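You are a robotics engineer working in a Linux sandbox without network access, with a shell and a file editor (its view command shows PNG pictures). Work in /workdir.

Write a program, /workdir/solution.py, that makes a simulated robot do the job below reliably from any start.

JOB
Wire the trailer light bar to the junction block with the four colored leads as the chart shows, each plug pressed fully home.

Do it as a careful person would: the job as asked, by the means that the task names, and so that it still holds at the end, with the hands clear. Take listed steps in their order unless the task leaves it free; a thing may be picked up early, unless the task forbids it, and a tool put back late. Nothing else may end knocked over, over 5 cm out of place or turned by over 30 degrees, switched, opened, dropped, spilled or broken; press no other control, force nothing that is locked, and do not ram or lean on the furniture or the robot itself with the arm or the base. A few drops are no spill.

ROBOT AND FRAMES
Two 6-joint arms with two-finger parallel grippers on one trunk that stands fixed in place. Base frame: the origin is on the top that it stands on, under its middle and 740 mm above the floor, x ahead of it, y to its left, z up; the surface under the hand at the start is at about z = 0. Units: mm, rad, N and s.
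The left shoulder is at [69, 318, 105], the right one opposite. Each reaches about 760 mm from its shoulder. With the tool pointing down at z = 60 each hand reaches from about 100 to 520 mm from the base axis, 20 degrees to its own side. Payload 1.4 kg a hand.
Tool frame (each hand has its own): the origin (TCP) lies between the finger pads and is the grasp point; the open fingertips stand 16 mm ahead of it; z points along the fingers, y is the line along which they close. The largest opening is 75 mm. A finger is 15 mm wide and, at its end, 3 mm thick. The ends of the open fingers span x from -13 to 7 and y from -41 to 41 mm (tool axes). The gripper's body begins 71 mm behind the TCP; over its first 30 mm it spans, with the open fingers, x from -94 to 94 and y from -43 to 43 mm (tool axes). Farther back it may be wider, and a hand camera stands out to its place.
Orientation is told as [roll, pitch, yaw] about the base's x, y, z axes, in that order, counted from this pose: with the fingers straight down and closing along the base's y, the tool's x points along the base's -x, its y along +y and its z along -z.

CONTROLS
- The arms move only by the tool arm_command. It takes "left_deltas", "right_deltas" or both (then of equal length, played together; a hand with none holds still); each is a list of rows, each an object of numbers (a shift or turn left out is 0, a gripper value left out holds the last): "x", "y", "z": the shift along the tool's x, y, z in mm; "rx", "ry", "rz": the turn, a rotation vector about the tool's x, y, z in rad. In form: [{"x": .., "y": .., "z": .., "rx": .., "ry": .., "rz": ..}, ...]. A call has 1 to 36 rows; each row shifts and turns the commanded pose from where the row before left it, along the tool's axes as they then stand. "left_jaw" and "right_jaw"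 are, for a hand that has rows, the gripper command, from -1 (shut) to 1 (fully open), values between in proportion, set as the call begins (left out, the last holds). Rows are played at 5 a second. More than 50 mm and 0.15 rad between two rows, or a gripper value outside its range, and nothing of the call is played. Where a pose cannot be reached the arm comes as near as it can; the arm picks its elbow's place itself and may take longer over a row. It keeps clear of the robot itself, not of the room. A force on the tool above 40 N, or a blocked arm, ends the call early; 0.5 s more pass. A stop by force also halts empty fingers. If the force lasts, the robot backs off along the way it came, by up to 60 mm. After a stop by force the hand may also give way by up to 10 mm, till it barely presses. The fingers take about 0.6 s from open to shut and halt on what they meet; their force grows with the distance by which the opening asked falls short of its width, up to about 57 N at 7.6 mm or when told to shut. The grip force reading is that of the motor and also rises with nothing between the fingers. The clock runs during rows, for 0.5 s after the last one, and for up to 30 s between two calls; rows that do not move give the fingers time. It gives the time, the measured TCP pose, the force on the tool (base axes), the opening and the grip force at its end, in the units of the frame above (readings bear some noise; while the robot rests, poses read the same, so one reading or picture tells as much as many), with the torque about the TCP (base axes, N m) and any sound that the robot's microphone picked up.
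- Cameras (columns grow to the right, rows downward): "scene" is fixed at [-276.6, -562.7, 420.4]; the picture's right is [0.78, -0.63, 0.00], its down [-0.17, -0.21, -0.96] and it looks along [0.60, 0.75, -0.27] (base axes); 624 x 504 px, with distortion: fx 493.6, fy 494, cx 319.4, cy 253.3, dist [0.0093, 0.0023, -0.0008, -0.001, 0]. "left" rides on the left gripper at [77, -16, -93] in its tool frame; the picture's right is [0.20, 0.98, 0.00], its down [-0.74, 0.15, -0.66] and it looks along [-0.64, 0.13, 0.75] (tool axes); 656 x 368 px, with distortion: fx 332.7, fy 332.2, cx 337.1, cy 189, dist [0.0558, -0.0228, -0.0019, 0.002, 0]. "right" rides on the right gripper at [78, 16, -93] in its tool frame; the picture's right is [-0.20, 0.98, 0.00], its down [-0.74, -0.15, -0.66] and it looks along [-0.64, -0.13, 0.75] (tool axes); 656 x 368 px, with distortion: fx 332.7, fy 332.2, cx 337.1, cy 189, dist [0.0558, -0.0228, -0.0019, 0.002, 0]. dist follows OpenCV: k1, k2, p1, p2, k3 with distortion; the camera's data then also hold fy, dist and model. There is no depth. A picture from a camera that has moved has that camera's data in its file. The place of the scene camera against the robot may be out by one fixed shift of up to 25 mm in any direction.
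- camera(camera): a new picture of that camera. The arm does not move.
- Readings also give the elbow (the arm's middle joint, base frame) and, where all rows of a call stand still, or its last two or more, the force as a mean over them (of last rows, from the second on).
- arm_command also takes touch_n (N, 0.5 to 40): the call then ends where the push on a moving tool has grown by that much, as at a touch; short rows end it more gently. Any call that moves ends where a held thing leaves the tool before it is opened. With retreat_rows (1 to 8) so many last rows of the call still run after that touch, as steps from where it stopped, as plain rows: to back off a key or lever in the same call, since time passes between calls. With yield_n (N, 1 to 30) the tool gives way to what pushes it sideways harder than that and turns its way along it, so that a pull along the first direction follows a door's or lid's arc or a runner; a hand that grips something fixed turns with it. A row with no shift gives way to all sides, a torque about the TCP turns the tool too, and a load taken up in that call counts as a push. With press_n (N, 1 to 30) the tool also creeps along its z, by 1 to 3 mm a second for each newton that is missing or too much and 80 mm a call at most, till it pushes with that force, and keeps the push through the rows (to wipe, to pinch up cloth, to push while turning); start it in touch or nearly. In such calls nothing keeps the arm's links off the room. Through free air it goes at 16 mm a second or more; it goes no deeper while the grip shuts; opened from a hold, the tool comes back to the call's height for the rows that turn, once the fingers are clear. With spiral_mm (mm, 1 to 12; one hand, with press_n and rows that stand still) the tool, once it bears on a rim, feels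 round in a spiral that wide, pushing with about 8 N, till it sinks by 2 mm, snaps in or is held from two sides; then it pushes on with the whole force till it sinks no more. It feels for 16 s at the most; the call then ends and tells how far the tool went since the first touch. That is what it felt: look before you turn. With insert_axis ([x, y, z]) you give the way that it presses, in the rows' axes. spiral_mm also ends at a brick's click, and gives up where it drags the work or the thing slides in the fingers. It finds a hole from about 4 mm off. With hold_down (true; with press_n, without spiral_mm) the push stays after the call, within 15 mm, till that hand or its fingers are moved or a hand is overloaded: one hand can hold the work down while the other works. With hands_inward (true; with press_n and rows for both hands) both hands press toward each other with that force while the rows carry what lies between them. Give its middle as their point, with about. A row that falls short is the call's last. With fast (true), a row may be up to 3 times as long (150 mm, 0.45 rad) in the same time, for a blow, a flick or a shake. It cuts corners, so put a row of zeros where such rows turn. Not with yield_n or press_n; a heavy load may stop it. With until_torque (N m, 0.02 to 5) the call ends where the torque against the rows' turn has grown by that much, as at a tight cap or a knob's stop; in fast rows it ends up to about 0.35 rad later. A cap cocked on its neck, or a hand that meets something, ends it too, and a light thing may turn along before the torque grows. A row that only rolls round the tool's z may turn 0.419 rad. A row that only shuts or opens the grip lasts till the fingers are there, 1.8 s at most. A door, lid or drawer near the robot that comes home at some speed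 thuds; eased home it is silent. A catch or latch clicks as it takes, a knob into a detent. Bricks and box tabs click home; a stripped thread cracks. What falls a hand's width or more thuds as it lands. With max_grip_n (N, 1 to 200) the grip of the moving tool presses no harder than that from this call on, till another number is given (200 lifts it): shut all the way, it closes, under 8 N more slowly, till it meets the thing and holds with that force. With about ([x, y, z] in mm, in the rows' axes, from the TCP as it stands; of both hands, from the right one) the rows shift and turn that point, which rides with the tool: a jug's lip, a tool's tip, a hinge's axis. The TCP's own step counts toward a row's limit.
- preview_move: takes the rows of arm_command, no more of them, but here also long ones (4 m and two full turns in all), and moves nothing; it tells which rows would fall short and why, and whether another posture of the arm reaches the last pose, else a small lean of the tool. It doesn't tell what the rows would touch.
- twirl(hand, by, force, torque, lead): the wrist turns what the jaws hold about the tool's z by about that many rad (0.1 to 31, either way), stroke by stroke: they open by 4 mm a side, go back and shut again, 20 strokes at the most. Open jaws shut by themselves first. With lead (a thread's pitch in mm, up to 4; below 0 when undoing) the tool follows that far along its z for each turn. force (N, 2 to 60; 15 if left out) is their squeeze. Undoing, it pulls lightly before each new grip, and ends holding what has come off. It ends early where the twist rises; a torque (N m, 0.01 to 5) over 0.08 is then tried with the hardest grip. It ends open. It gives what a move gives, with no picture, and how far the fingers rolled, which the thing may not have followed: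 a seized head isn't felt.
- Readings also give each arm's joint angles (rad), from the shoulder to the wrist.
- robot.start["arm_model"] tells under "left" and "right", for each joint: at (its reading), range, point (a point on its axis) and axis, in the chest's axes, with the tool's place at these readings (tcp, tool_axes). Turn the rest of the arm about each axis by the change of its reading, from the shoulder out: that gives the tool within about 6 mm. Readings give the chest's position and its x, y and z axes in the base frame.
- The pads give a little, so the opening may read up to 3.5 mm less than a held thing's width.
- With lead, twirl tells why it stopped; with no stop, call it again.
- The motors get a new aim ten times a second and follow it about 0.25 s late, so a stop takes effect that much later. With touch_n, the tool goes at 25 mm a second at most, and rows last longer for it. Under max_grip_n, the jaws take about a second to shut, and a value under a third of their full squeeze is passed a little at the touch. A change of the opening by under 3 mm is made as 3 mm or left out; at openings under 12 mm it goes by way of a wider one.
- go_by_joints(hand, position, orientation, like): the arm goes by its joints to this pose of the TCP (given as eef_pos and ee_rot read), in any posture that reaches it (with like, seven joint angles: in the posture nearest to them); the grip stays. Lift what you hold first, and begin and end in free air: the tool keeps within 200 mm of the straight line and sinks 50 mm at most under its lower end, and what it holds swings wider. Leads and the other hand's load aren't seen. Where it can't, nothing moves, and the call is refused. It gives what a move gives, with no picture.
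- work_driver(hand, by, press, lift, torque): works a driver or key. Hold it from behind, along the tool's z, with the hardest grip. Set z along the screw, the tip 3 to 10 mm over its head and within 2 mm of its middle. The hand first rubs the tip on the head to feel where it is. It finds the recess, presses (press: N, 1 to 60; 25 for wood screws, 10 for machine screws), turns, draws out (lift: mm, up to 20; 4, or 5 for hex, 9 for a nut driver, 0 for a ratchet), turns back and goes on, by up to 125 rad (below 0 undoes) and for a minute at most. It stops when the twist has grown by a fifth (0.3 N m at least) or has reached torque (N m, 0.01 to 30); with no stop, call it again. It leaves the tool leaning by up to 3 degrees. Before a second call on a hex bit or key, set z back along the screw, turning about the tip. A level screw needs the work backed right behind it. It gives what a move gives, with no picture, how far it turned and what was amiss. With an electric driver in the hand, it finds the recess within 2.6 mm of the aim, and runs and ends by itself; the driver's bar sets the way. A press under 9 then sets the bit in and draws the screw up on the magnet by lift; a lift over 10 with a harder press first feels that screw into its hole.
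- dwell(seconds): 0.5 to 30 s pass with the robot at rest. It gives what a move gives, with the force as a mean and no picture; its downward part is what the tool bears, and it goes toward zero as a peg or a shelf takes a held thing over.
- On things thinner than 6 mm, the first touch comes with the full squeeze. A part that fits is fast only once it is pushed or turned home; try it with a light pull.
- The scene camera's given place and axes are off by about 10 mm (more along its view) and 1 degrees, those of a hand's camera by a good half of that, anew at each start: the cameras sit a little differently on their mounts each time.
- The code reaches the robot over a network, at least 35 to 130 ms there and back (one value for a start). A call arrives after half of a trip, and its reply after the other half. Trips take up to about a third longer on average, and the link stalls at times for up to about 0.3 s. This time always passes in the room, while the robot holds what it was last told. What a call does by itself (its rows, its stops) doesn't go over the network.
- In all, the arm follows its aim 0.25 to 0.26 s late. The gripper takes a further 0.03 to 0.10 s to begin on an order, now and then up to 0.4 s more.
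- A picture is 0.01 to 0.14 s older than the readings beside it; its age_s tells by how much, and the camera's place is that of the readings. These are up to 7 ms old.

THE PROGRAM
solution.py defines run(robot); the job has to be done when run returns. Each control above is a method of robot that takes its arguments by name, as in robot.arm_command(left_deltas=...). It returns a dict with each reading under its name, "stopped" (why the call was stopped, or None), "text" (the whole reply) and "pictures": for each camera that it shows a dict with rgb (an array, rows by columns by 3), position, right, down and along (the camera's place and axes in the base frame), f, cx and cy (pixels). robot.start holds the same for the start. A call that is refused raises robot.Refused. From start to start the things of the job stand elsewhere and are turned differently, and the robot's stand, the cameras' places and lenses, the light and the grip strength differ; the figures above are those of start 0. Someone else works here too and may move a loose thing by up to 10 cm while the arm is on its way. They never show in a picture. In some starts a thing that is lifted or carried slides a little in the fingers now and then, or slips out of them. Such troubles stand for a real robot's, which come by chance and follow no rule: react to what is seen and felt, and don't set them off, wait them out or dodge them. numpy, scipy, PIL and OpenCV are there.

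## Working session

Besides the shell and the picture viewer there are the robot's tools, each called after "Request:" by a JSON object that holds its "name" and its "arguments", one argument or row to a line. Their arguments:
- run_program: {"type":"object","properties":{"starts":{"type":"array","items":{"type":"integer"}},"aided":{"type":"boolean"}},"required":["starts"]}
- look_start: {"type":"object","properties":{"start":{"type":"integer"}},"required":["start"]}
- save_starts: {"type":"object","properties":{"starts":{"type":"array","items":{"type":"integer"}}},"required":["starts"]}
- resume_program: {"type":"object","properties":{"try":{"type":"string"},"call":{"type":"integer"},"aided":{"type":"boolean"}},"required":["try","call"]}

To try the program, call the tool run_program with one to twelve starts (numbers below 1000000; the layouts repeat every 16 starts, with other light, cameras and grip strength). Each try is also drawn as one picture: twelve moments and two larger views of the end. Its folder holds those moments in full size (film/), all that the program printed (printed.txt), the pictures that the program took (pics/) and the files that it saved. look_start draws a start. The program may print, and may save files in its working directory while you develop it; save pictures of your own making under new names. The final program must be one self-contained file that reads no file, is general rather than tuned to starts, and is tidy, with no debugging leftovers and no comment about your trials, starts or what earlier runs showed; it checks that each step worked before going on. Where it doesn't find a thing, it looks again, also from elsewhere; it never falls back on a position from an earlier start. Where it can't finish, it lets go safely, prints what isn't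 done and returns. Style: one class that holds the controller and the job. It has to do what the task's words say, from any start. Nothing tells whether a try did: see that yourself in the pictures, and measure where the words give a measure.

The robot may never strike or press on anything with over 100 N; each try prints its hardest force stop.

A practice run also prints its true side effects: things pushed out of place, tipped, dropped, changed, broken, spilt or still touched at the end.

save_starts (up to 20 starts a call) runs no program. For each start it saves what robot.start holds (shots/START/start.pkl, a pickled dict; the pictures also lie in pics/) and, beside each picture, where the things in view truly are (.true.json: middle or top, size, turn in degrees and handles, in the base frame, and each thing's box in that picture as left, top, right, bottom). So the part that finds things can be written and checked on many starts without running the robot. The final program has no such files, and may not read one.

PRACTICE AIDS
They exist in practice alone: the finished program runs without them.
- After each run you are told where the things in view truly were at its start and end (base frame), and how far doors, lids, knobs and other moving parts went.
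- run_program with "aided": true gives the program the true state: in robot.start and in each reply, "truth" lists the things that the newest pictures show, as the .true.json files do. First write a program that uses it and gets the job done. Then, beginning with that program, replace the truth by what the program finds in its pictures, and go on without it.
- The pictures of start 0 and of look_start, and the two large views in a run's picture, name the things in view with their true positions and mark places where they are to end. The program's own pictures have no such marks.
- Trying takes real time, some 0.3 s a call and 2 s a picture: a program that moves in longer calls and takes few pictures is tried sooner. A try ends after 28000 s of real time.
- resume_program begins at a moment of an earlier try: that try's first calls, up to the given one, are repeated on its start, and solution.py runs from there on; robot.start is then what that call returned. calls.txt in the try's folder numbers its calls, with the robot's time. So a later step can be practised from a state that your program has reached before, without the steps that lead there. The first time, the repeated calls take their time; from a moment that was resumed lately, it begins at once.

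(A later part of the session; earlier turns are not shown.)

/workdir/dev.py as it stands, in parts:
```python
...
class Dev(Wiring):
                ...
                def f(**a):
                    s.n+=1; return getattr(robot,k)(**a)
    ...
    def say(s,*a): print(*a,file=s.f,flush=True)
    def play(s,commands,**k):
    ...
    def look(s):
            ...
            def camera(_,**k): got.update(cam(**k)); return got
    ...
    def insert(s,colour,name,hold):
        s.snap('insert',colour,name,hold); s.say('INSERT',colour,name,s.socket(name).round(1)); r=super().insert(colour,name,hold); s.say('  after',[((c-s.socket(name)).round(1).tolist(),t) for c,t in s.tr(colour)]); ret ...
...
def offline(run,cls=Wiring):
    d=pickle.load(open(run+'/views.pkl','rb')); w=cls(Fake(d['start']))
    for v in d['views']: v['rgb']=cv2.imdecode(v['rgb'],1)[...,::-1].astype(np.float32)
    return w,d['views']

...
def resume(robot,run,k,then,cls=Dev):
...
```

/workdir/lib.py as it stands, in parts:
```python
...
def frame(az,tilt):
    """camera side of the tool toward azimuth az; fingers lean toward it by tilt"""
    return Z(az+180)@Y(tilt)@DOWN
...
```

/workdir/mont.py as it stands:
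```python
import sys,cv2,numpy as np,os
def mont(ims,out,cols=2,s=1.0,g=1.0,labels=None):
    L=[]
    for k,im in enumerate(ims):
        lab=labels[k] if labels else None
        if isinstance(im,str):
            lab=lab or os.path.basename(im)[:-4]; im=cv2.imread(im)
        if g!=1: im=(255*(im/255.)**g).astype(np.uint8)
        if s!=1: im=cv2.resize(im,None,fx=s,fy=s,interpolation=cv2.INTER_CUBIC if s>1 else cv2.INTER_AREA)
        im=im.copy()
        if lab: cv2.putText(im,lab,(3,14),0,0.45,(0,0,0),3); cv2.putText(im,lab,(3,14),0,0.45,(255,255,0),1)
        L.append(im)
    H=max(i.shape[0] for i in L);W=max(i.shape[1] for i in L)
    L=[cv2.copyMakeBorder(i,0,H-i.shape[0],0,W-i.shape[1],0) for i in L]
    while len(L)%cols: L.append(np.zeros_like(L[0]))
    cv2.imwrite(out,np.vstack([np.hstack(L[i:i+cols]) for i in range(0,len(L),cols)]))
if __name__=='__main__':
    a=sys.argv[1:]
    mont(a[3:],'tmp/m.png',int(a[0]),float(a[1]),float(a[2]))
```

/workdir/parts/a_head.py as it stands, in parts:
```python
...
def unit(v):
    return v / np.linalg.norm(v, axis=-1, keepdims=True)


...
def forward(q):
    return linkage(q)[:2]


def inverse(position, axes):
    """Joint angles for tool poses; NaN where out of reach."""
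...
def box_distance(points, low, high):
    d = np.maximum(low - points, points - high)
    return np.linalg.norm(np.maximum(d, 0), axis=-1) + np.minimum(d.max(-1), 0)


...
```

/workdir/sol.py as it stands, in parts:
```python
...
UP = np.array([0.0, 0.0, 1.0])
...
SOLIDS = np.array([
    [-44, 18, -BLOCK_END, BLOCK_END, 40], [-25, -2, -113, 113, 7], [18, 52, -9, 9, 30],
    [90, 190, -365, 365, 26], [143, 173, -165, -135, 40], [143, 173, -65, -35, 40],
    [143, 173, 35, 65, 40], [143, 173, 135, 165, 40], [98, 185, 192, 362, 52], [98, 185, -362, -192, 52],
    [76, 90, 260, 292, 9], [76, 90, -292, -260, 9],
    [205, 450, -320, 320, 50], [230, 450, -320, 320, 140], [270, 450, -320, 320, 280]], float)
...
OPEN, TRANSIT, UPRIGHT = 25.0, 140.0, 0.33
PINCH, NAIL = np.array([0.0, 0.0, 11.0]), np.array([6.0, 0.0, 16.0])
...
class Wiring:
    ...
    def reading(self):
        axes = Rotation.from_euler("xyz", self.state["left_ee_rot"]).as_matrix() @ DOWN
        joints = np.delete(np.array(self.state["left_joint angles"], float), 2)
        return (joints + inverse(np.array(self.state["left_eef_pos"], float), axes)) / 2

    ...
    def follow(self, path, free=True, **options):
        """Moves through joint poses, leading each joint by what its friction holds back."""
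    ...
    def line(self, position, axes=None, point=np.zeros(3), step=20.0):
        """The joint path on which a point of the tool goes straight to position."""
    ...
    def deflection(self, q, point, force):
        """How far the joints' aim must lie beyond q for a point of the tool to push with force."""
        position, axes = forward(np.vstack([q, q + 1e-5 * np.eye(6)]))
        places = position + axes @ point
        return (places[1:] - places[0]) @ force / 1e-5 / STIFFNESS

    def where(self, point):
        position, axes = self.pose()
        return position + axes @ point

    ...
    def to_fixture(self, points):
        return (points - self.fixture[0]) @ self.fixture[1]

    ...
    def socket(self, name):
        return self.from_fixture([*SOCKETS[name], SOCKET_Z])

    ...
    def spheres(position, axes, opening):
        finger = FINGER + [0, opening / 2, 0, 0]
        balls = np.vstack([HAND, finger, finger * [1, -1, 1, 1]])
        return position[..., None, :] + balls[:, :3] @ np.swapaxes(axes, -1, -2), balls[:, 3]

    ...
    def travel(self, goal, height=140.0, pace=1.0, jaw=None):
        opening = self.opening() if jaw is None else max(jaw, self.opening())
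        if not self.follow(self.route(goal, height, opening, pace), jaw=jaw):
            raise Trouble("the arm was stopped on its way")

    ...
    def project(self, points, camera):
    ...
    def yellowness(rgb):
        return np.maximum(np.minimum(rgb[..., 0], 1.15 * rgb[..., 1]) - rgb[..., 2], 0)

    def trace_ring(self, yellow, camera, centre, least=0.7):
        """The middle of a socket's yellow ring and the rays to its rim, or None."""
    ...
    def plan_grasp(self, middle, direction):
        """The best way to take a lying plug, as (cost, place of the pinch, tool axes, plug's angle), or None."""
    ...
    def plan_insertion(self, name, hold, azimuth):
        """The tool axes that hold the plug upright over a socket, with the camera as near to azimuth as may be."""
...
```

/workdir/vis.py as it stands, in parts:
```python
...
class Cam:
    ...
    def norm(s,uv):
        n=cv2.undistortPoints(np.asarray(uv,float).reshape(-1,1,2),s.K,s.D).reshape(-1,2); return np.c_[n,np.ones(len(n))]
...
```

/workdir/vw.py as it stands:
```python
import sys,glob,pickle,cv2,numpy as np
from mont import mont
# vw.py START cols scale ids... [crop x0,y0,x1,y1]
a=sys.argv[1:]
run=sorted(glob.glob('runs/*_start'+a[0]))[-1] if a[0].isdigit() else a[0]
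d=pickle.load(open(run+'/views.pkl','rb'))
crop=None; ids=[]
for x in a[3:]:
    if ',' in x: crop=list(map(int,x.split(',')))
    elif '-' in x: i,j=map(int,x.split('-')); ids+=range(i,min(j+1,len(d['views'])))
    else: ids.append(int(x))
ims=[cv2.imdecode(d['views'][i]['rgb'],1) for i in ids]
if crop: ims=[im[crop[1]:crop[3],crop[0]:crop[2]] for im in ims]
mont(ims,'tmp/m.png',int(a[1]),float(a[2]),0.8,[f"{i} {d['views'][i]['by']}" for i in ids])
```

```bash
cd /workdir; cat > th.py <<'E'
from dev import *
import glob
run=sorted(glob.glob('runs/*_start'+sys.argv[1]))[-1] if sys.argv[1].isdigit() else sys.argv[1]
w,V=offline(run)
for i,v in enumerate(V):
    if v['opening']<17:
        p,R=forward(v['q']+v['offset']); f=v['fixture'][0]; sh=f-[259.5,270 if f[1]>245 else 220,0]
        T=sorted([(np.array(t['centre'])+sh,t.get('tilt'),t['name']) for t in v['truth'] if 'plug' in t['name']],key=lambda t:np.linalg.norm(t[0]-p))
        if T: print(i,v['by'],T[0][2][:6],(R.T@(T[0][0]-p)).round(1),'tilt',T[0][1],'tool tilt',round(np.degrees(np.arcsin(R[2,0]))),'o',v['opening'])
E
python th.py 17; grep -m2 "out of reach" runs/015_start17/log.txt | cut -c1-400;  python vw.py 17 8 1.3 25-28 42-45 54-57 66-69 265,90,395,330
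```

```text
10 check_hold yellow [ 0.4  0.6 15. ] tilt 90 tool tilt 31 o 14.5
11 stand_up yellow [ 1.4  0.8 15.1] tilt 30 tool tilt -29 o 14.5
12 stand_up yellow [-8.3  0.8 18.9] tilt 28 tool tilt 0 o 13.8
13 check_hold yellow [-5.4 -0.  18.9] tilt 29 tool tilt 0 o 13.1
14 insert yellow [-4.4  1.7 18.5] tilt 1 tool tilt -30 o 13.1
15 check_hold yellow [-4.4  1.7 18.5] tilt 1 tool tilt -30 o 13.1
16 insert yellow [-3.6  0.2 17. ] tilt 1 tool tilt -30 o 13.1
17 insert yellow [-4.5  1.3 17.7] tilt 1 tool tilt -30 o 13.1
25 check_hold brown  [ 3.3  1.6 15.6] tilt 89 tool tilt 31 o 13.6
26 stand_up brown  [ 3.1  0.6 13.7] tilt 43 tool tilt -15 o 13.8
27 stand_up brown  [-7.5  1.  18.4] tilt 22 tool tilt 0 o 13.8
28 check_hold brown  [-4.3  0.7 18.5] tilt 24 tool tilt 0 o 13.1
29 insert brown  [-3.6  0.8 18.3] tilt 4 tool tilt -28 o 13.1
30 check_hold brown  [-3.6  0.8 18.3] tilt 4 tool tilt -28 o 13.1
31 insert brown  [-2.9  0.5 17.7] tilt 4 tool tilt -28 o 13.1
32 insert brown  [-3.9  0.5 17.5] tilt 5 tool tilt -28 o 13.1
42 check_hold green  [ 2.4 -0.7 18.9] tilt 90 tool tilt 31 o 14.5
43 stand_up green  [ 3.8 -0.6 15.6] tilt 30 tool tilt -29 o 14.5
44 stand_up green  [-8.  -2.8 21.5] tilt 27 tool tilt 0 o 13.8
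45 check_hold green  [-4.  -0.8 21.9] tilt 28 tool tilt 0 o 13.1
46 insert green  [-3.5 -1.  20.4] tilt 3 tool tilt -26 o 13.1
47 check_hold green  [-3.5 -1.  20.4] tilt 3 tool tilt -26 o 13.1
48 insert green  [-3.9 -0.5 20.3] tilt 3 tool tilt -25 o 13.1
49 insert green  [-3.   1.8 19.7] tilt 1 tool tilt -25 o 13.1
54 check_hold green  [ 6.4 -0.3 12.4] tilt 91 tool tilt 12 o 15.4
55 stand_up green  [ 6.7 -1.5 11.4] tilt 45 tool tilt -31 o 15.2
56 stand_up green  [-7.9 -3.1 23.3] tilt 28 tool tilt -1 o 13.8
57 check_hold green  [-4.7 -0.2 23.7] tilt 30 tool tilt 0 o 13.1
58 insert green  [-4.7 -0.5 22. ] tilt 1 tool tilt -30 o 13.1
59 check_hold green  [-4.7 -0.5 22. ] tilt 1 tool tilt -30 o 13.1
60 insert green  [-4.1 -0.2 22. ] tilt 1 tool tilt -31 o 13.1
61 insert green  [-4.5 -0.5 22.2] tilt 1 tool tilt -31 o 13.1
66 check_hold white  [ 2.9 -0.9 13.9] tilt 91 tool tilt 13 o 13.6
67 stand_up white  [ 4.1 -2.  11.1] tilt 48 tool tilt -31 o 13.8
68 stand_up white  [-9.4 -2.8 17. ] tilt 30 tool tilt 0 o 13.8
69 check_hold white  [-5.8  0.5 16.5] tilt 32 tool tilt 1 o 13.1
70 insert white  [-5.7 -1.5 15.9] tilt 20 tool tilt -11 o 13.1
71 check_hold white  [-5.7 -1.5 15.9] tilt 20 tool tilt -11 o 13.1
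72 insert white  [-5.2 -0.  16.1] tilt 20 tool tilt -11 o 13.1
73 insert white  [-4.6 -1.2 15.9] tilt 20 tool tilt -12 o 13.1
   . 4 press<insert t 300.9 p [273.1 216.2  68.8] lag [0. 0. 0. 0. 0. 0.] F [0.9, -0.5, 10.2] o 13.1 59.2 ["left hand out of reach, approached as far as the arm can: row 3 (row 3: the arm would meet the robot's body; short by 8.0 mm and 0.035 rad)", 'stops so far: 1, the hardest at 41 N']
   . 4 press<insert t 301.7 p [273.1 216.2  68.8] lag [0. 0. 0. 0. 0. 0.] F [0.9, 0.1, 10.4] o 13.1 59.2 ["left hand out of reach, approached as far as the arm can: row 1 (row 1: the arm would meet the robot's body; short by 23.0 mm and 0.087 rad)", 'stops so far: 1, the hardest at 41 N']
```

View /workdir/tmp/m.png

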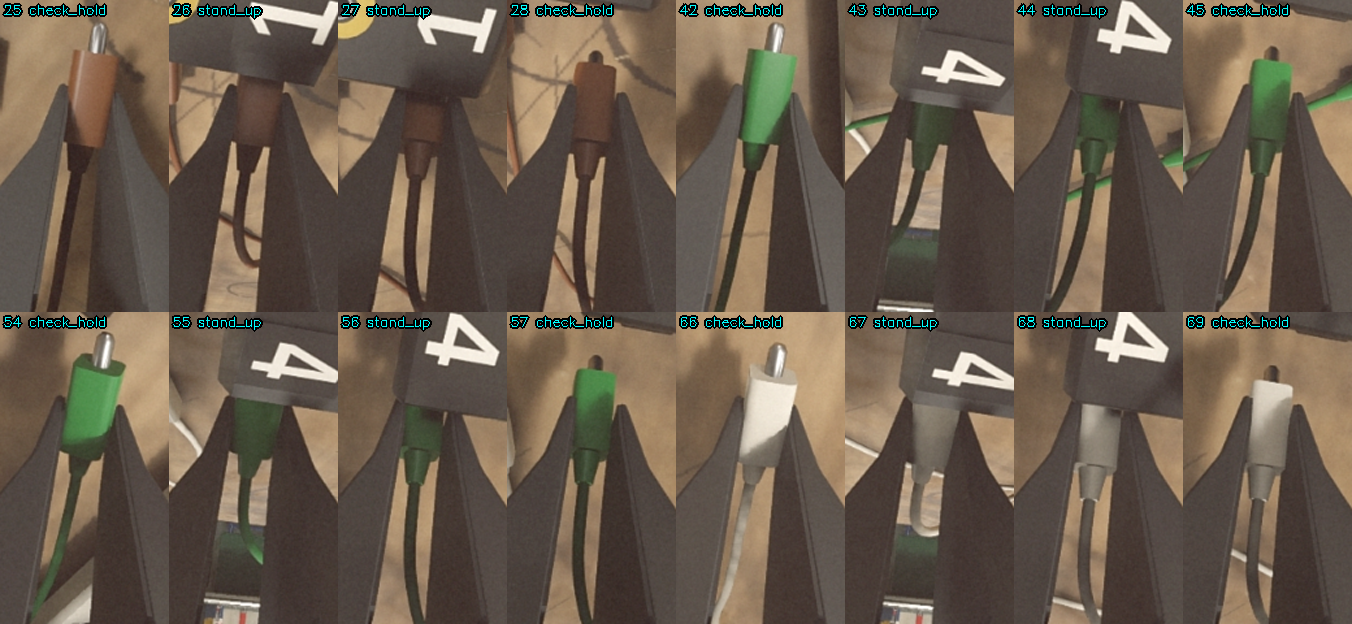

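```bash
cd /workdir; python vw.py 17 3 0.68 19 21 31 34 37 60 62 63 72 75 76 77
```

```text
(no output)
```

View /workdir/tmp/m.png

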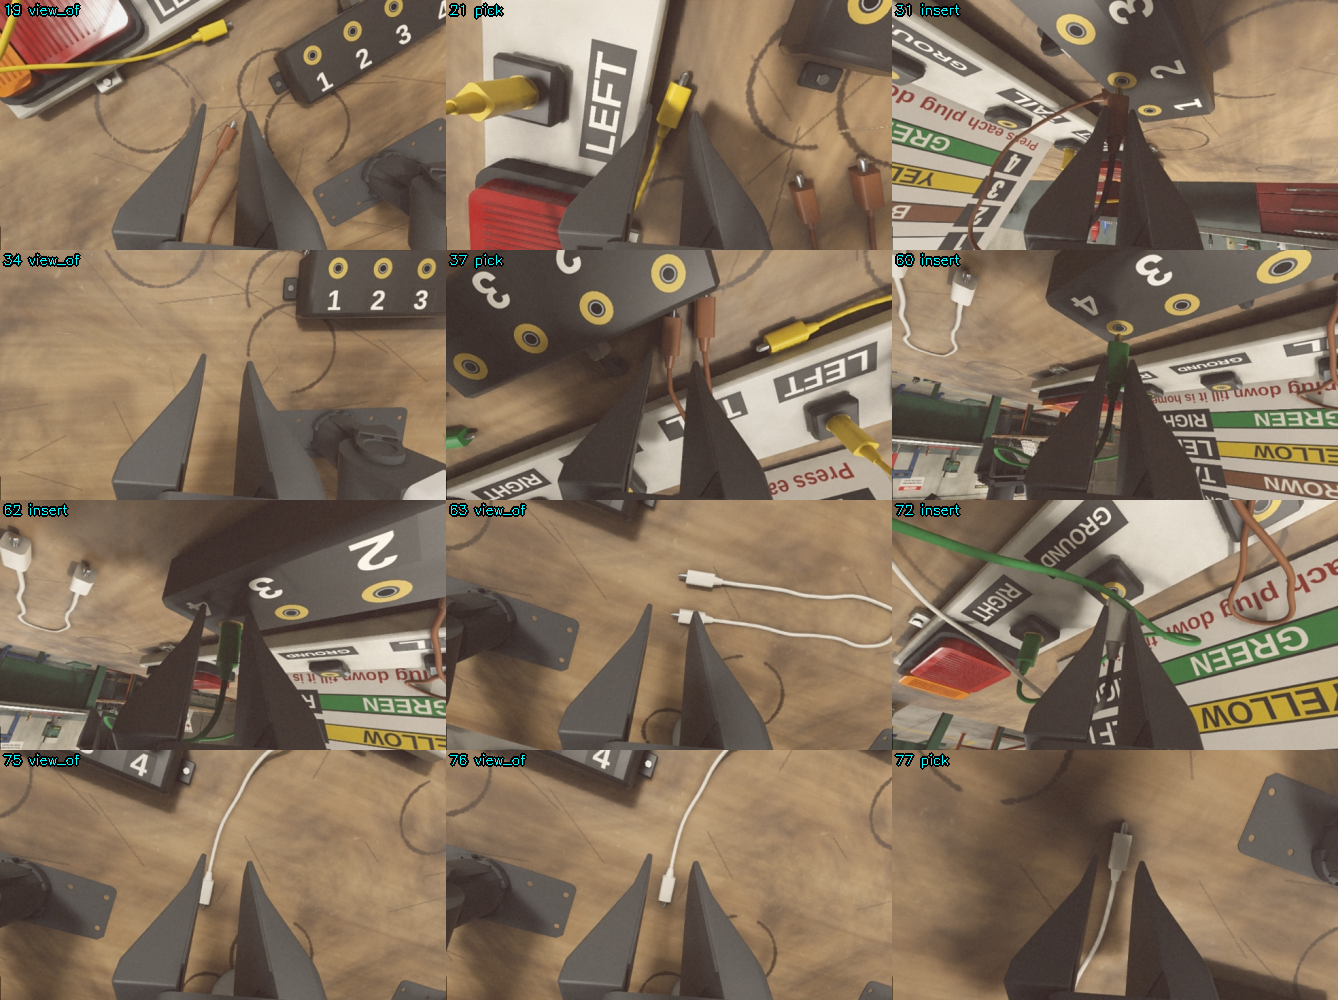

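View /workdir/runs/015_start17/film/11.png

```text
The path /workdir/runs/015_start17/film/11.png does not exist. Please provide a valid path.
```

```bash
cd /workdir; cat > solution.py <<'E'
import sys; sys.path.insert(0,'/workdir')
from dev import *
def probe(s,colour,name,hold):
    axes, tip = s.plan_insertion(name, hold, np.radians(-130))
    hole = s.socket(name)
    s.travel(inverse(hole + 14 * UP - axes @ tip, axes), TRANSIT, pace=0.7)
    view = s.look()
    hole = s.trace_ring(s.yellowness(view["rgb"]), s.camera(view), hole, least=0.4)[0]
    f=unit(axes[:,0]*[1,1,0]); l=np.cross(UP,f)
    out=[]
    for a,b in [(0,0),(2,0),(-2,0),(3,0),(-3,0),(4,0),(-4,0),(5,0),(-5,0),(6,0),(-6,0),(0,1.5),(0,-1.5),(0,2.5),(0,-2.5),(0,3.5),(0,-3.5),(0,4.5),(0,-4.5)]:
        t=hole+a*f+b*l
        s.follow(s.line(t+10*UP,axes,tip,step=4))
        s.follow(s.line(t+4*UP,axes,tip,step=2))
        p0=s.where(tip)-hole
        path=s.line(t-3*UP,axes,tip,step=1.5); push=s.deflection(path[-1],tip,-UP)
        s.follow(path,free=False); p1=s.where(tip)-hole
        c=s.command
        s.play(np.linspace(c,c+5*push,4)[1:]); p2=s.where(tip)-hole; F=s.state['left_ft_force'][2]
        if (a,b) in((0,0),(5,0),(-5,0),(0,3.5)): s.look()
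        s.play(np.linspace(s.command,s.reading(),3)[1:]); s.lead*=0
        s.follow(s.line(s.where(tip)*[1,1,0]+(hole[2]+9)*UP,axes,tip,step=3))
        out.append(f"{a} {b} "+' | '.join(str(np.array([p@f,p@l,p[2]]).round(1)) for p in (p0,p1,p2))+f" F {F}")
    s.say('\n'.join('RES '+o for o in out))
def run(robot): resume(robot,'015_start17',2,probe)
E
```

```text
(no output)
```

Request:
{"name": "resume_program", "arguments": {
  "try": "015_start17",
  "call": 36,
  "aided": true
}}

```text
start 17: the program ran to its end; ended at 217 s after 120 calls; force stops 0; side effects: bar lead yellow a is still touched; bar lead yellow is still touched; picture: runs/016_start17/film.png
truly, at the start (base frame, mm): white lamp lead middle [191.0, -41.0, 4.0]; white bullet plug middle [145.0, 84.0, 7.0], turned 14.0 degrees; white bullet plug middle [187.0, 91.0, 7.0], turned 18.0 degrees; brown lamp lead middle [132.0, 559.0, 3.0]; brown bullet plug middle [186.0, 438.0, 7.0], turned -176.0 degrees; brown bullet plug middle [221.0, 461.0, 7.0], turned 75.0 degrees; yellow lamp lead middle [287.0, 560.0, 3.0]; yellow bullet plug middle [264.0, 429.0, 7.0], turned 126.0 degrees; yellow bullet plug middle [306.0, 429.0, 7.0], turned 152.0 degrees; green lamp lead middle [258.0, -29.0, 3.0]
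truly, at the end (base frame, mm): white lamp lead middle [191.0, -41.0, 4.0]; white bullet plug middle [145.0, 84.0, 7.0], turned 14.0 degrees; white bullet plug middle [187.0, 91.0, 7.0], turned 18.0 degrees; brown lamp lead middle [132.0, 559.0, 3.0]; brown bullet plug middle [186.0, 438.0, 7.0], turned -176.0 degrees; brown bullet plug middle [221.0, 461.0, 7.0], turned 105.0 degrees; yellow lamp lead middle [381.0, 520.0, 84.0]; yellow bullet plug middle [416.0, 425.0, 74.0], turned -129.0 degrees; yellow bullet plug middle [335.0, 412.0, 8.0], turned -9.0 degrees; green lamp lead middle [258.0, -29.0, 3.0]; light bar chart middle [596.0, 253.0, 133.0], turned -91.0 degrees
```

```bash
cd /workdir; grep RES runs/016_start17/log.txt; tail -1 runs/016_start17/log.txt; python vw.py 17 5 2 0-4 265,50,395,260
```

```text
RES 0 0 [ 0.7 -0.4  4.2] | [ 0.7 -0.4 -0.8] | [ 1.9  0.9 -3.2] F 7.0
RES 2 0 [3.3 1.  3.2] | [ 1.4 -1.  -0.9] | [ 2.9 -0.9 -3.5] F 7.0
RES -2 0 [-2.9 -0.2  3.8] | [-1.1  1.2 -0.7] | [-0.4  1.5 -0.9] F 9.5
RES 3 0 [4.  0.7 4.7] | [ 2.8  0.2 -1.5] | [ 4.2  0.6 -3.8] F 7.5
RES -3 0 [-2.7 -0.3  3. ] | [-1.8 -0.8 -0.6] | [-0.7 -0.2 -1.1] F 10.2
RES 4 0 [5.1 0.6 2.2] | [ 3.6  0.4 -2. ] | [ 4.  -0.  -3.4] F 7.9
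RES -4 0 [-3.6  0.8  3.7] | [-3.3  0.3 -0.3] | [-2.2  0.2 -1. ] F 11.0
RES 5 0 [5.8 0.7 2.2] | [ 3.6 -0.8 -1.6] | [ 4.3 -0.5 -3.5] F 6.5
RES -5 0 [-4.6  1.3  2.3] | [-6.1  0.3 -0.7] | [-5.4  0.4 -1. ] F 10.2
RES 6 0 [6.8 1.2 2.7] | [ 4.8 -0.8 -1.6] | [ 5.5 -0.8 -4.3] F 9.0
RES -6 0 [-7.6 -1.3  4.1] | [-6.3  1.2 -0.9] | [-5.2  1.  -1.6] F 8.4
RES 0 1.5 [0.7 3.4 2.9] | [-2.6  0.7 -0.8] | [-1.6  0.9 -1. ] F 9.1
RES 0 -1.5 [-1.2 -1.4  3.3] | [-1.6  0.3 -1.1] | [-1.1 -0.5 -1.4] F 9.6
RES 0 2.5 [0.4 4.2 2.8] | [-0.7  2.  -0.8] | [ 0.   2.1 -1.1] F 9.7
RES 0 -2.5 [-0.7 -2.   3.6] | [-0.7 -2.4 -1.1] | [-0.2 -2.1 -1.3] F 10.4
RES 0 3.5 [-0.6  3.4  2.6] | [-0.6  4.4 -0.9] | [ 0.2  4.3 -1.3] F 8.5
RES 0 -3.5 [-0.6 -3.   4.1] | [-0.6 -2.2 -0.9] | [ 0.1 -2.1 -1.2] F 7.4
RES 0 4.5 [-0.3  4.8  4. ] | [-0.8  5.5 -0.9] | [ 0.4  5.7 -1.4] F 10.0
RES 0 -4.5 [-0.1 -4.7  5. ] | [-0.6 -3.7 -0.7] | [ 0.4 -4.2 -1.4] F 10.7
real time 337 calls 136 band [ 5.759 10.994 10.377  9.301  8.878  8.884]
```

View /workdir/tmp/m.png

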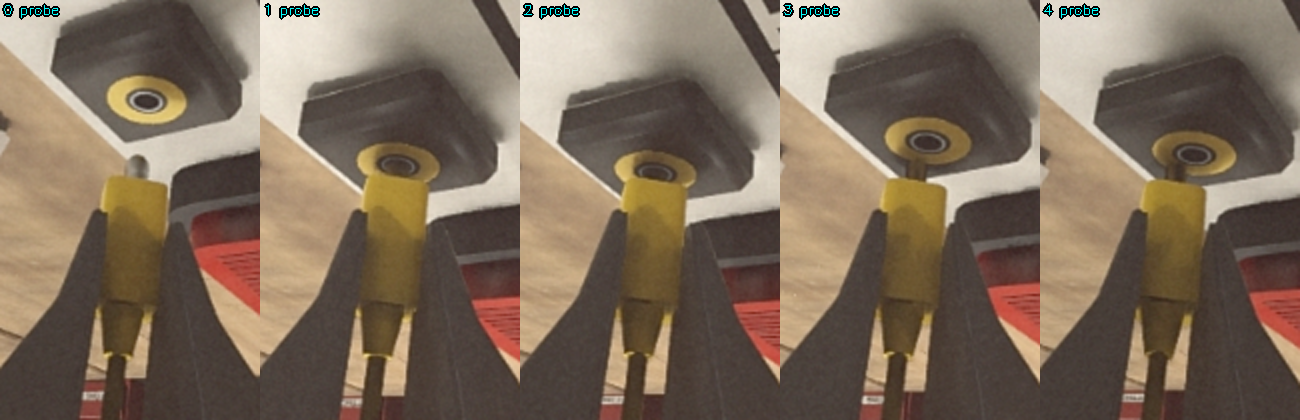

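```bash
cd /workdir; cat > t8.py <<'E'
from dev import *
from mont import mont
import itertools
class T(Wiring):
    def outline_points(self, holds):
        """Points on the outline of a held plug and a step outward from each, in the tool frame."""
        x, z, angle, y = holds.T[..., None]
        axis = np.stack([np.sin(angle), 0 * angle, np.cos(angle)], -1)
        front = np.stack([np.cos(angle), 0 * angle, -np.sin(angle)], -1)
        side = np.array([0.0, 1.0, 0.0])
        ball = np.stack([x, y, z], -1)
        sight = unit(ball - self.mount[0])
        across = unit(np.cross(side, sight))
        facing = np.sign((sight * axis).sum(-1, keepdims=True))
        points, normals = [], []
        def add(places, normal):
            points.append(places); normals.append(np.broadcast_to(normal, places.shape))
        arc = np.array([-1.4, -0.9, -0.45, 0, 0.45, 0.9, 1.4])[:, None]
        outward = np.cos(arc) * across + np.sin(arc) * side
        add(ball + 2.5 * outward, outward)
        add(ball - 7.5 * axis + 7 * facing * front + np.array([-5, -4, -3, 3, 4, 5])[:, None] * side, across)
        add(ball - 35.5 * axis - 7 * facing * front + np.array([-5.5, -5, 5, 5.5])[:, None] * side, across)
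        add(ball - 35.5 * axis + 7 * facing * front + np.array([-4.5, -2, 2, 4.5])[:, None] * side, across)
        for s in (-1, 1):
            add(ball - np.array([41, 43, 44.8])[:, None] * axis + s * np.array([3.4, 3.05, 2.7])[:, None] * side, side)
        add(ball - np.array([9, 11, 13])[:, None] * axis + 5.7 * front + 7 * side, side)
        add(ball - np.array([9, 11, 13])[:, None] * axis - 7 * side, side)
        return np.concatenate(points, 1), np.concatenate(normals, 1)

    def see_hold(self, view, guess, spread):
        image = np.log(cv2.GaussianBlur(view["rgb"], (0, 0), 0.7) + 12)
        def score(holds):
            points, normals = self.outline_points(holds)
            a, b = (self.project(points + s * 0.45 * normals, self.mount).astype(np.float32) for s in (-1, 1))
            step = cv2.remap(image, a, None, cv2.INTER_LINEAR) - cv2.remap(image, b, None, cv2.INTER_LINEAR)
            strength = np.linalg.norm(step, axis=-1)
            return (strength / (strength + 0.3)).sum(1)
        def merit(holds):
            return score(holds) - 0.25 * (((holds - guess) / spread) ** 2).sum(1)
        rng = np.random.default_rng(0)
        holds = guess + spread * rng.normal(size=(12000, 4)) * 1.3
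        for shrink in (0.3, 0.12, 0.05):
            best = holds[np.argsort(-merit(holds))[:40]]
            holds = np.vstack([best, np.repeat(best, 60, 0) + spread * shrink * rng.normal(size=(2400, 4))])
        hold = holds[merit(holds).argmax()]
        return hold, score(hold[None])[0]
if __name__=='__main__':
  ims=[];labs=[]
  for run,ids in (('runs/015_start17',(10,13,14,25,28,29,42,45,46,54,57,58,66,69,70)),('runs/016_start17',(0,)),('runs/014_start17',(10,12))):
    w,V=offline(run,T)
    for i in ids:
        v=V[i]; w.offset=v['offset']; w.mount=v['mount']; w.fixture=v['fixture']
        p,R=forward(v['q']+v['offset']); f=v['fixture'][0]; sh=f-[259.5,270 if f[1]>245 else 220,0]
        Tt=sorted([(np.array(t['centre'])+sh,t.get('tilt'),t['name']) for t in v['truth'] if 'plug' in t['name']],key=lambda t:np.linalg.norm(t[0]-p))
        c=R.T@(Tt[0][0]-p); tt=np.degrees(np.arcsin(R[2,0]))
        if v['opening']>13.3:
            a=np.pi/2-np.radians(tt); g=np.array([25.5*np.sin(a),11+25.5*np.cos(a),a,0]); sp=np.array([2.5,2.5,0.05,0.5])
        else: g=np.array([5,38,0.5,0]); sp=np.array([1.2,3,0.12,0.5])
        t0=time.time(); h,sc=w.see_hold(v,g,sp)
        cen=h[:2]-21.5*np.array([np.sin(h[2]),np.cos(h[2])])
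        print(i,Tt[0][2][:6],'ball',h[:2].round(1),'y',h[3].round(1),'a',np.degrees(h[2]).round(1),'centre',cen.round(1),'score',sc.round(1),'| truth',c.round(1),Tt[0][1],round(tt),round(time.time()-t0,2))
        im=cv2.resize(v['rgb'][100:245,285:375,::-1].astype(np.uint8),None,fx=3,fy=3,interpolation=cv2.INTER_CUBIC)
        for q in w.project(w.outline_points(h[None])[0][0],w.mount): cv2.circle(im,tuple(np.round((q-[285,100])*3+1).astype(int)),1,(0,0,255),-1)
        ims.append(im); labs.append(str(i))
  mont(ims,'tmp/m.png',6,0.85,0.8,labs)
E
python t8.py
```

```text
10 yellow ball [18.9 25.9] y -0.4 a 56.7 centre [ 0.9 14.1] score 17.4 | truth [ 0.4  0.6 15. ] 90 31 0.19
13 yellow ball [ 4.4 36.9] y -0.3 a 26.9 centre [-5.4 17.7] score 19.5 | truth [-5.4 -0.  18.9] 29 0 0.11
14 yellow ball [ 4.3 37. ] y -0.3 a 26.4 centre [-5.3 17.7] score 19.8 | truth [-4.4  1.7 18.5] 1 -30 0.11
25 brown  ball [20.2 26.7] y 0.1 a 56.9 centre [ 2.2 14.9] score 15.5 | truth [ 3.3  1.6 15.6] 89 31 0.11
28 brown  ball [ 3.3 37.8] y -0.2 a 23.0 centre [-5.1 18. ] score 23.2 | truth [-4.3  0.7 18.5] 24 0 0.11
29 brown  ball [ 4.2 35.6] y -0.5 a 21.0 centre [-3.5 15.6] score 16.7 | truth [-3.6  0.8 18.3] 4 -28 0.1
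42 green  ball [19.3 27.8] y -0.2 a 52.4 centre [ 2.2 14.7] score 20.5 | truth [ 2.4 -0.7 18.9] 90 31 0.1
45 green  ball [ 3.8 39.7] y -0.1 a 26.1 centre [-5.6 20.4] score 20.5 | truth [-4.  -0.8 21.9] 28 0 0.11
46 green  ball [ 3.8 39.8] y -0.1 a 26.4 centre [-5.8 20.5] score 21.2 | truth [-3.5 -1.  20.4] 3 -26 0.1
54 green  ball [26.2 17.5] y 0.1 a 77.6 centre [ 5.2 12.9] score 20.1 | truth [ 6.4 -0.3 12.4] 91 12 0.1
57 green  ball [ 4.4 40.7] y -0.2 a 27.9 centre [-5.7 21.7] score 20.0 | truth [-4.7 -0.2 23.7] 30 0 0.1
58 green  ball [ 4.1 40.9] y -0.0 a 27.4 centre [-5.7 21.8] score 17.6 | truth [-4.7 -0.5 22. ] 1 -30 0.11
66 white  ball [23.4 16.4] y -0.1 a 77.3 centre [ 2.4 11.7] score 15.7 | truth [ 2.9 -0.9 13.9] 91 13 0.12
69 white  ball [ 3.6 35.4] y 0.5 a 30.0 centre [-7.1 16.8] score 18.8 | truth [-5.8  0.5 16.5] 32 1 0.11
70 white  ball [ 5.  30.8] y -0.2 a 23.7 centre [-3.7 11.1] score 18.3 | truth [-5.7 -1.5 15.9] 20 -11 0.1
0 yellow ball [ 4.2 37.4] y 0.0 a 27.5 centre [-5.7 18.4] score 20.3 | truth [-4.3  1.  18. ] 1 -30 0.1
10 yellow ball [18.8 25.8] y -0.3 a 56.5 centre [ 0.9 13.9] score 17.5 | truth [ 0.6  0.8 15.5] 90 31 0.1
12 yellow ball [ 6.6 38.9] y 0.7 a 38.9 centre [-6.9 22.1] score 17.9 | truth [-2.4  0.4 17.8] 28 -18 0.09
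```

View /workdir/tmp/m.png

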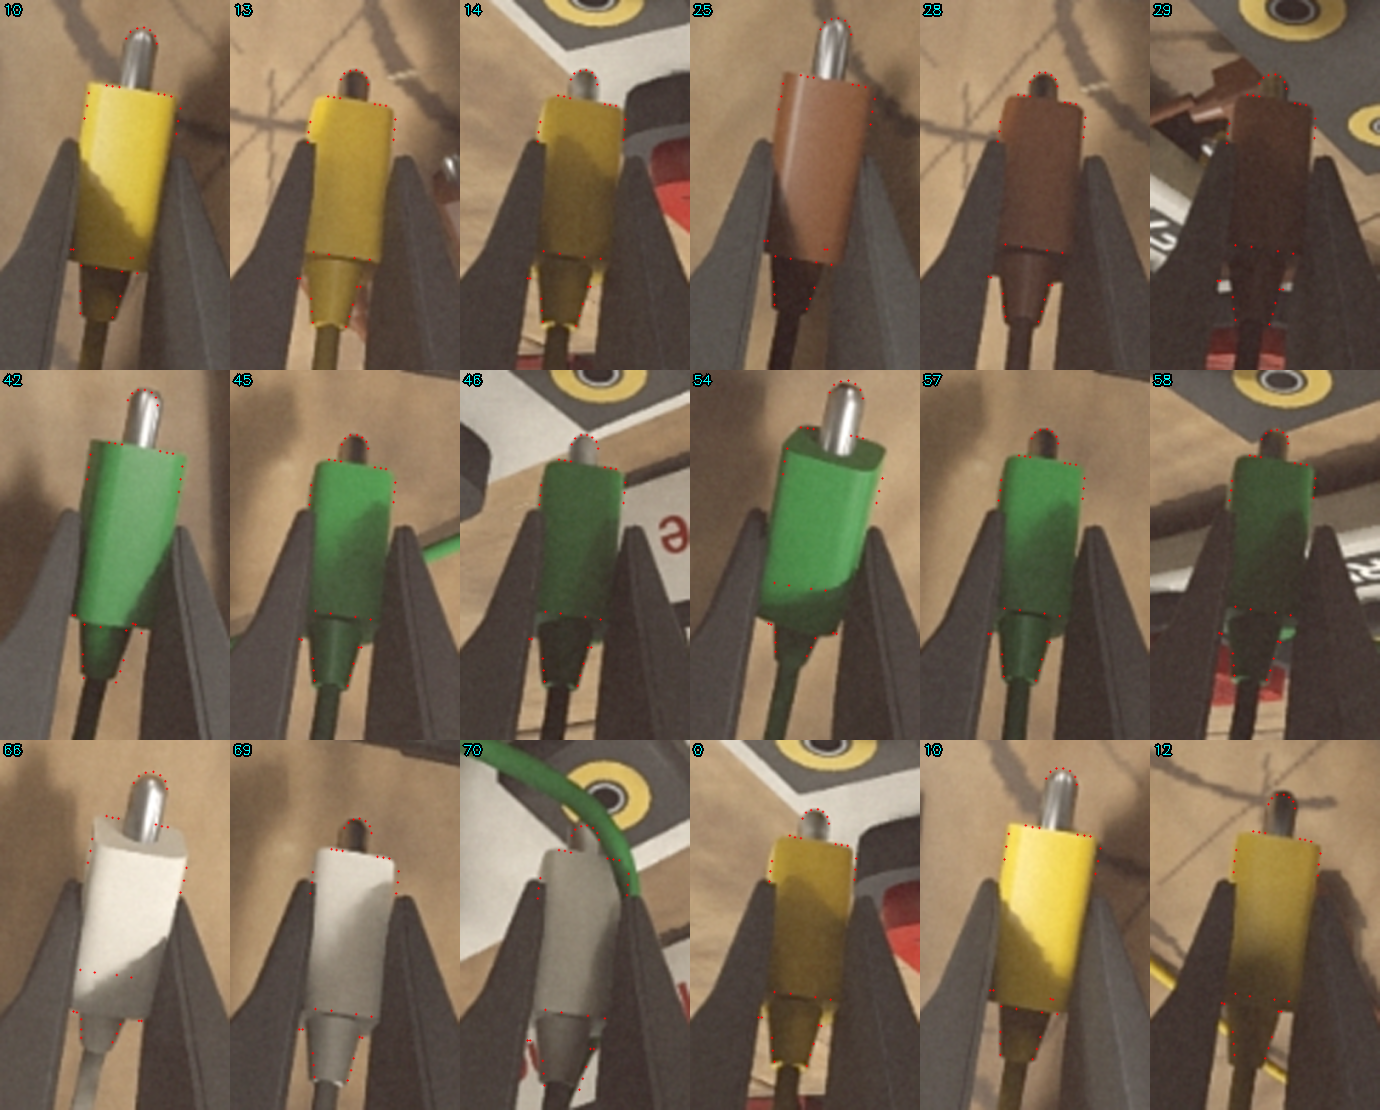

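```bash
cd /workdir; python - <<'E'
from dev import *
w,V=offline('runs/015_start17')
v=V[21]; w.offset=v['offset']; w.mount=v['mount']; w.fixture=v['fixture']; w.seated=v['seated']
pl=w.plan_grasp(np.array([359,413,6.]),np.radians(262)); print(pl)
R=pl[2]; p=pl[1]-R@PINCH
for dz in (0,8):
    c,r=w.spheres(p+dz*UP,R,25); L=w.to_fixture(c)
    g=np.array([box_distance(L,np.array([b[0],b[2],-50]),np.array([b[1],b[3],b[4]]))-r for b in SOLIDS])
    for k in np.argsort(g.min(0))[:5]: print(dz,k,L[k].round(1),r[k],g[:,k].argmin(),g[:,k].min().round(1))
    print('corners',w.to_fixture(p+dz*UP+np.array([[-94,-43,-71],[-94,43,-71],[-80,-20,-52],[-80,20,-52],[-80,-12,-52]])@R.T).round(1))
print(p)
E
ls runs/015_start17/film; python - <<'E'
import cv2,glob
fs=sorted(glob.glob('/workdir/runs/015_start17/film/*'))
print([cv2.imread(f).shape for f in fs[:1]])
E
```

```text
(np.float64(1.04), array([356.586, 417.379,   6.921]), array([[ 0.219, -0.966,  0.135],
       [-0.824, -0.257, -0.505],
       [ 0.523, -0.   , -0.853]]), np.float64(1.0207963267948965))
0 33 [ 85.8 192.2  60.1] 14.0 8 0.7
0 27 [ 84.7 162.1  28.5] 5.0 3 0.9
0 24 [ 85.1 152.9  17.6] 3.5 3 1.4
0 22 [ 85.4 146.1   8.8] 2.5 3 2.1
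0 25 [ 82.7 161.9  11.9] 3.5 3 3.8
corners [[ 79.8 276.7  29.1]
 [ -3.1 254.   29.1]
 [ 63.4 249.5  20.3]
 [ 24.8 239.   20.3]
 [ 55.7 247.4  20.3]]
8 24 [ 85.1 152.9  25.6] 3.5 3 1.4
8 22 [ 85.4 146.1  16.8] 2.5 3 2.1
8 25 [ 82.7 161.9  19.9] 3.5 3 3.8
8 23 [ 83.4 153.5  12.1] 2.5 3 4.1
8 28 [ 80.4 174.2  28.7] 5.0 3 5.0
corners [[ 79.8 276.7  37.1]
 [ -3.1 254.   37.1]
 [ 63.4 249.5  28.3]
 [ 24.8 239.   28.3]
 [ 55.7 247.4  28.3]]
[355.106 422.934  16.299]
00_0s.png
01_18s.png
02_47s.png
03_67s.png
04_94s.png
05_114s.png
06_145s.png
07_179s.png
08_229s.png
09_275s.png
10_349s.png
11_390s.png
[(400, 640, 3)]
```

```bash
cd /workdir; grep -A8 -m1 "out of reach" runs/015_start17/log.txt | cut -c1-330; grep -B3 -A3 -m1 "stopped in row" runs/015_start17/log.txt | cut -c1-420; grep -l "out of reach" runs/*/log.txt runs/*/printed.txt
```

```text
   . 4 press<insert t 300.9 p [273.1 216.2  68.8] lag [0. 0. 0. 0. 0. 0.] F [0.9, -0.5, 10.2] o 13.1 59.2 ["left hand out of reach, approached as far as the arm can: row 3 (row 3: the arm would meet the robot's body; short by 8.0 mm and 0.035 rad)", 'stops so far: 1, the hardest at 41 N']
   . 4 press<insert t 301.7 p [273.1 216.2  68.8] lag [0. 0. 0. 0. 0. 0.] F [0.9, 0.1, 10.4] o 13.1 59.2 ["left hand out of reach, approached as far as the arm can: row 1 (row 1: the arm would meet the robot's body; short by 23.0 mm and 0.087 rad)", 'stops so far: 1, the hardest at 41 N']
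   . 4 press<insert t 302.5 p [273.1 216.2  68.8] lag [0. 0. 0. 0. 0. 0.] F [1.6, 0.1, 10.8] o 13.1 58.8 ["left hand out of reach, approached as far as the arm can: row 1 (row 1: the arm would meet the robot's body; short by 29.0 mm and 0.122 rad)", 'stops so far: 1, the hardest at 41 N']
   . 5 press<insert t 304.2 p [272.8 216.2  68.4] lag [ 0. -0. -1.  0.  0.  0.] F [2.0, -0.8, 10.7] o 13.1 59.0 ['heard: snap', 'stops so far: 1, the hardest at 41 N']
   . 1 grip<insert t 305.8 p [258.9 221.1  57. ] lag [  1.  -4. -30. -27.  -4.   2.] F [0.1, 0.0, 7.7] o 25.1 0.0 ['stops so far: 1, the hardest at 41 N']
   . 6 insert<insert t 306.5 p [258.9 221.1  57. ] lag [0. 0. 0. 0. 0. 0.] F [-1.3, -0.5, 6.7] o 25.1 0.1 ["left hand out of reach, approached as far as the arm can: row 1 (row 1: the arm would meet the robot's body; short by 13.0 mm and 0.035 rad)", 'stops so far: 1, the hardest at 41 N']
  LOOK 62 insert
  after [([-1.1, -0.0, 16.0], 1)]
SNAP 14 call 203 connect ['white', 'GROUND']
   . 4 press<insert t 153.6 p [280.2 289.   74.2] lag [ -3.  33.  63. -12. -32.  -2.] F [-1.5, -1.8, 18.9] o 13.1 59.2 
   . 4 press<insert t 155.0 p [278.  289.3  72.6] lag [ -4.  55.  86.  19. -64.  -0.] F [-3.7, -0.5, 26.0] o 13.1 59.1 
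   . 4 press<insert t 156.4 p [277.6 290.   72.5] lag [ -3.  75. 114.  49. -96.   1.] F [-0.5, -1.4, 34.3] o 13.1 59.4 
   . 4 press<insert t 158.0 p [281.  291.6  75.8] lag [0. 0. 0. 0. 0. 0.] F [-1.5, 0.5, 4.2] o 13.1 59.0 ['stops so far: 1, the hardest at 41 N', 'stopped in row 4 (left hand): the force on the tool passed its limit at 41 N (the readings are from after the stop); the commanded pose is now the measured one']
   . 5 press<insert t 159.6 p [281.  291.5  75.9] lag [ 0. -0.  1. -1.  1.  0.] F [-1.4, 0.3, 1.3] o 13.1 58.9 ['stops so far: 1, the hardest at 41 N']
   . 1 grip<insert t 160.9 p [279.7 290.8  75. ] lag [-0. -2. -0. -4.  6.  1.] F [-1.6, 0.4, 0.4] o 25.1 0.0 ['stops so far: 1, the hardest at 41 N']
   . 3 insert<insert t 162.1 p [276.2 289.2 101.3] lag [  2.  -8. -17.   2.   9.  10.] F [-0.7, 0.0, -1.3] o 25.1 0.0 ['stops so far: 1, the hardest at 41 N']
runs/014_start17/log.txt
runs/015_start17/log.txt
runs/003_start5/printed.txt
runs/004_start5/printed.txt
runs/005_start5/printed.txt
```

```bash
cd /workdir; grep -h "out of reach" runs/00[345]_start5/printed.txt | cut -c1-400 | head -8; grep -h -A2 "out of reach" runs/003_start5/printed.txt | cut -c1-260 | head -12
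```

```text
left hand out of reach, approached as far as the arm can: row 4 (row 4: joint 4 at its end (1 is at the shoulder); short by 14.0 mm and 0.0 rad)
move l [234.222 235.762 158.492] err [  5.278  -1.162 -22.992] [-1.6 -0.1 10.3] None F [2.9, -1.6, 0.6] o 0.0 43.7 ['left hand out of reach, approached as far as the arm can: row 6 (row 6: joint 4 at its end (1 is at the shoulder); short by 8.0 mm and 0.052 rad)']
move l [250.819 453.549 178.269] err [ -1.719 -72.449 -22.469] [ 17.3  -7.2 -61.6] None F [-0.7, -1.7, -1.3] o 0.0 44.2 ['left hand out of reach, approached as far as the arm can: row 11 (row 11: joint 4 at its end (1 is at the shoulder); short by 5.0 mm and 0.052 rad)']
move l [196.47  108.764 178.269] err [ 31.53   99.136 -25.469] [-19.5  -7.   69.9] None F [-1.3, 1.0, -0.8] o 0.0 44.1 ['left hand out of reach, approached as far as the arm can: row 10 (row 10: joint 4 at its end (1 is at the shoulder); short by 5.0 mm and 0.052 rad)']
move l [245. 300.  30.] err [ 0.9 -0.5 25.2] [-0.2  0.4 -0.2] None F [0.2, 0.8, 7.3] o 0.0 43.9 ["left hand out of reach, approached as far as the arm can: row 1 (row 1: the arm would meet the robot's body; short by 4.0 mm and 0.0 rad)"]
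move l [245.9 299.5  51.2] err [0. 0. 4.] [-0.2  0.4 -0.2] None F [-0.2, 0.1, 6.9] o 0.0 43.7 ["left hand out of reach, approached as far as the arm can: row 1 (row 1: the arm would meet the robot's body; short by 5.0 mm and 0.0 rad)"]
move l [245.9 299.5  47.2] err [0. 0. 8.] [-0.2  0.4 -0.2] None F [0.8, 0.7, 6.5] o 0.0 44.0 ["left hand out of reach, approached as far as the arm can: row 1 (row 1: the arm would meet the robot's body; short by 8.0 mm and 0.0 rad)"]
move l [245.9 299.5  43.2] err [ 0.  0. 12.] [-0.2  0.4 -0.2] None F [0.1, -0.3, 7.6] o 0.0 43.4 ["left hand out of reach, approached as far as the arm can: row 1 (row 1: the arm would meet the robot's body; short by 12.0 mm and 0.0 rad)"]
left hand out of reach, approached as far as the arm can: row 4 (row 4: joint 4 at its end (1 is at the shoulder); short by 14.0 mm and 0.0 rad)
right_eef_pos: [397.3, -295.3, 124.2]
right_ee_rot: [0.009, 0.016, -0.002]
```

```bash
cd /workdir; cat > solution.py <<'E'
import sys; sys.path.insert(0,'/workdir')
from dev import *
def run(robot):
    def go(rows):
        r=robot.arm_command(left_deltas=rows); print(r['left_eef_pos'],[l[:170] for l in r['text'].split('\n') if 'reach' in l or 'commanded' in l])
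    print(robot.start['left_eef_pos'])
    go([{'z':-25}]*6)
    go([{'z':0}])
    go([{'z':10}]*2)
    go([{'z':10}]*2)
    go([{'z':10}]*2)
    go([{'z':-6}]*20)
    go([{'z':-6}])
    go([{'z':-6}])
    go([{'z':10}]*2)
    go([{'z':10}]*2)
E
```

```text
(no output)
```

Request:
{"name": "resume_program", "arguments": {
  "try": "015_start17",
  "call": 0
}}

```text
refused: call: 1 to 254 in that try
```

Request:
{"name": "resume_program", "arguments": {
  "try": "015_start17",
  "call": 1
}}

```text
start 17: the program ran to its end; ended at 16 s after 10 calls; force stops 0; side effects: none; picture: runs/017_start17/film.png
truly, at the start (base frame, mm): white lamp lead middle [191.0, -41.0, 4.0]; white bullet plug middle [145.0, 84.0, 7.0], turned 14.0 degrees; white bullet plug middle [187.0, 91.0, 7.0], turned 18.0 degrees; brown lamp lead middle [132.0, 559.0, 3.0]; brown bullet plug middle [186.0, 438.0, 7.0], turned -176.0 degrees; brown bullet plug middle [221.0, 461.0, 7.0], turned 75.0 degrees; yellow lamp lead middle [287.0, 560.0, 3.0]; yellow bullet plug middle [264.0, 429.0, 7.0], turned 126.0 degrees; yellow bullet plug middle [306.0, 429.0, 7.0], turned 152.0 degrees; green lamp lead middle [258.0, -29.0, 3.0]
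truly, at the end (base frame, mm): white lamp lead middle [191.0, -41.0, 4.0]; white bullet plug middle [145.0, 84.0, 7.0], turned 14.0 degrees; white bullet plug middle [187.0, 91.0, 7.0], turned 18.0 degrees; brown lamp lead middle [132.0, 559.0, 3.0]; brown bullet plug middle [186.0, 438.0, 7.0], turned -176.0 degrees; brown bullet plug middle [221.0, 461.0, 7.0], turned 75.0 degrees; yellow lamp lead middle [287.0, 560.0, 3.0]; yellow bullet plug middle [264.0, 429.0, 7.0], turned 126.0 degrees; yellow bullet plug middle [306.0, 429.0, 7.0], turned 152.0 degrees; green lamp lead middle [258.0, -29.0, 3.0]; light bar chart middle [596.0, 253.0, 133.0], turned -91.0 degrees
[259.9, 169.8, 206.2]
[255.2, 171.4, 214.2] ['left hand out of reach, approached as far as the arm can: row 1 (row 1: joint 4 at its end (1 is at the shoulder); short by 14.0 mm and 0.0 rad)']
[255.3, 171.4, 214.2] []
[258.4, 169.9, 198.1] []
[260.2, 168.7, 178.6] []
[262.5, 166.0, 158.2] []
[253.8, 170.8, 215.5] ['left hand out of reach, approached as far as the arm can: row 11 (row 11: joint 4 at its end (1 is at the shoulder); short by 6.0 mm and 0.0 rad)']
[254.3, 170.9, 216.2] ['left hand out of reach, approached as far as the arm can: row 1 (row 1: joint 4 at its end (1 is at the shoulder); short by 5.0 mm and 0.0 rad)']
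[254.4, 171.0, 216.2] ['left hand out of reach, approached as far as the arm can: row 1 (row 1: joint 4 at its end (1 is at the shoulder); short by 5.0 mm and 0.0 rad)']
[256.4, 169.6, 198.8] []
[258.8, 167.8, 179.9] []
```

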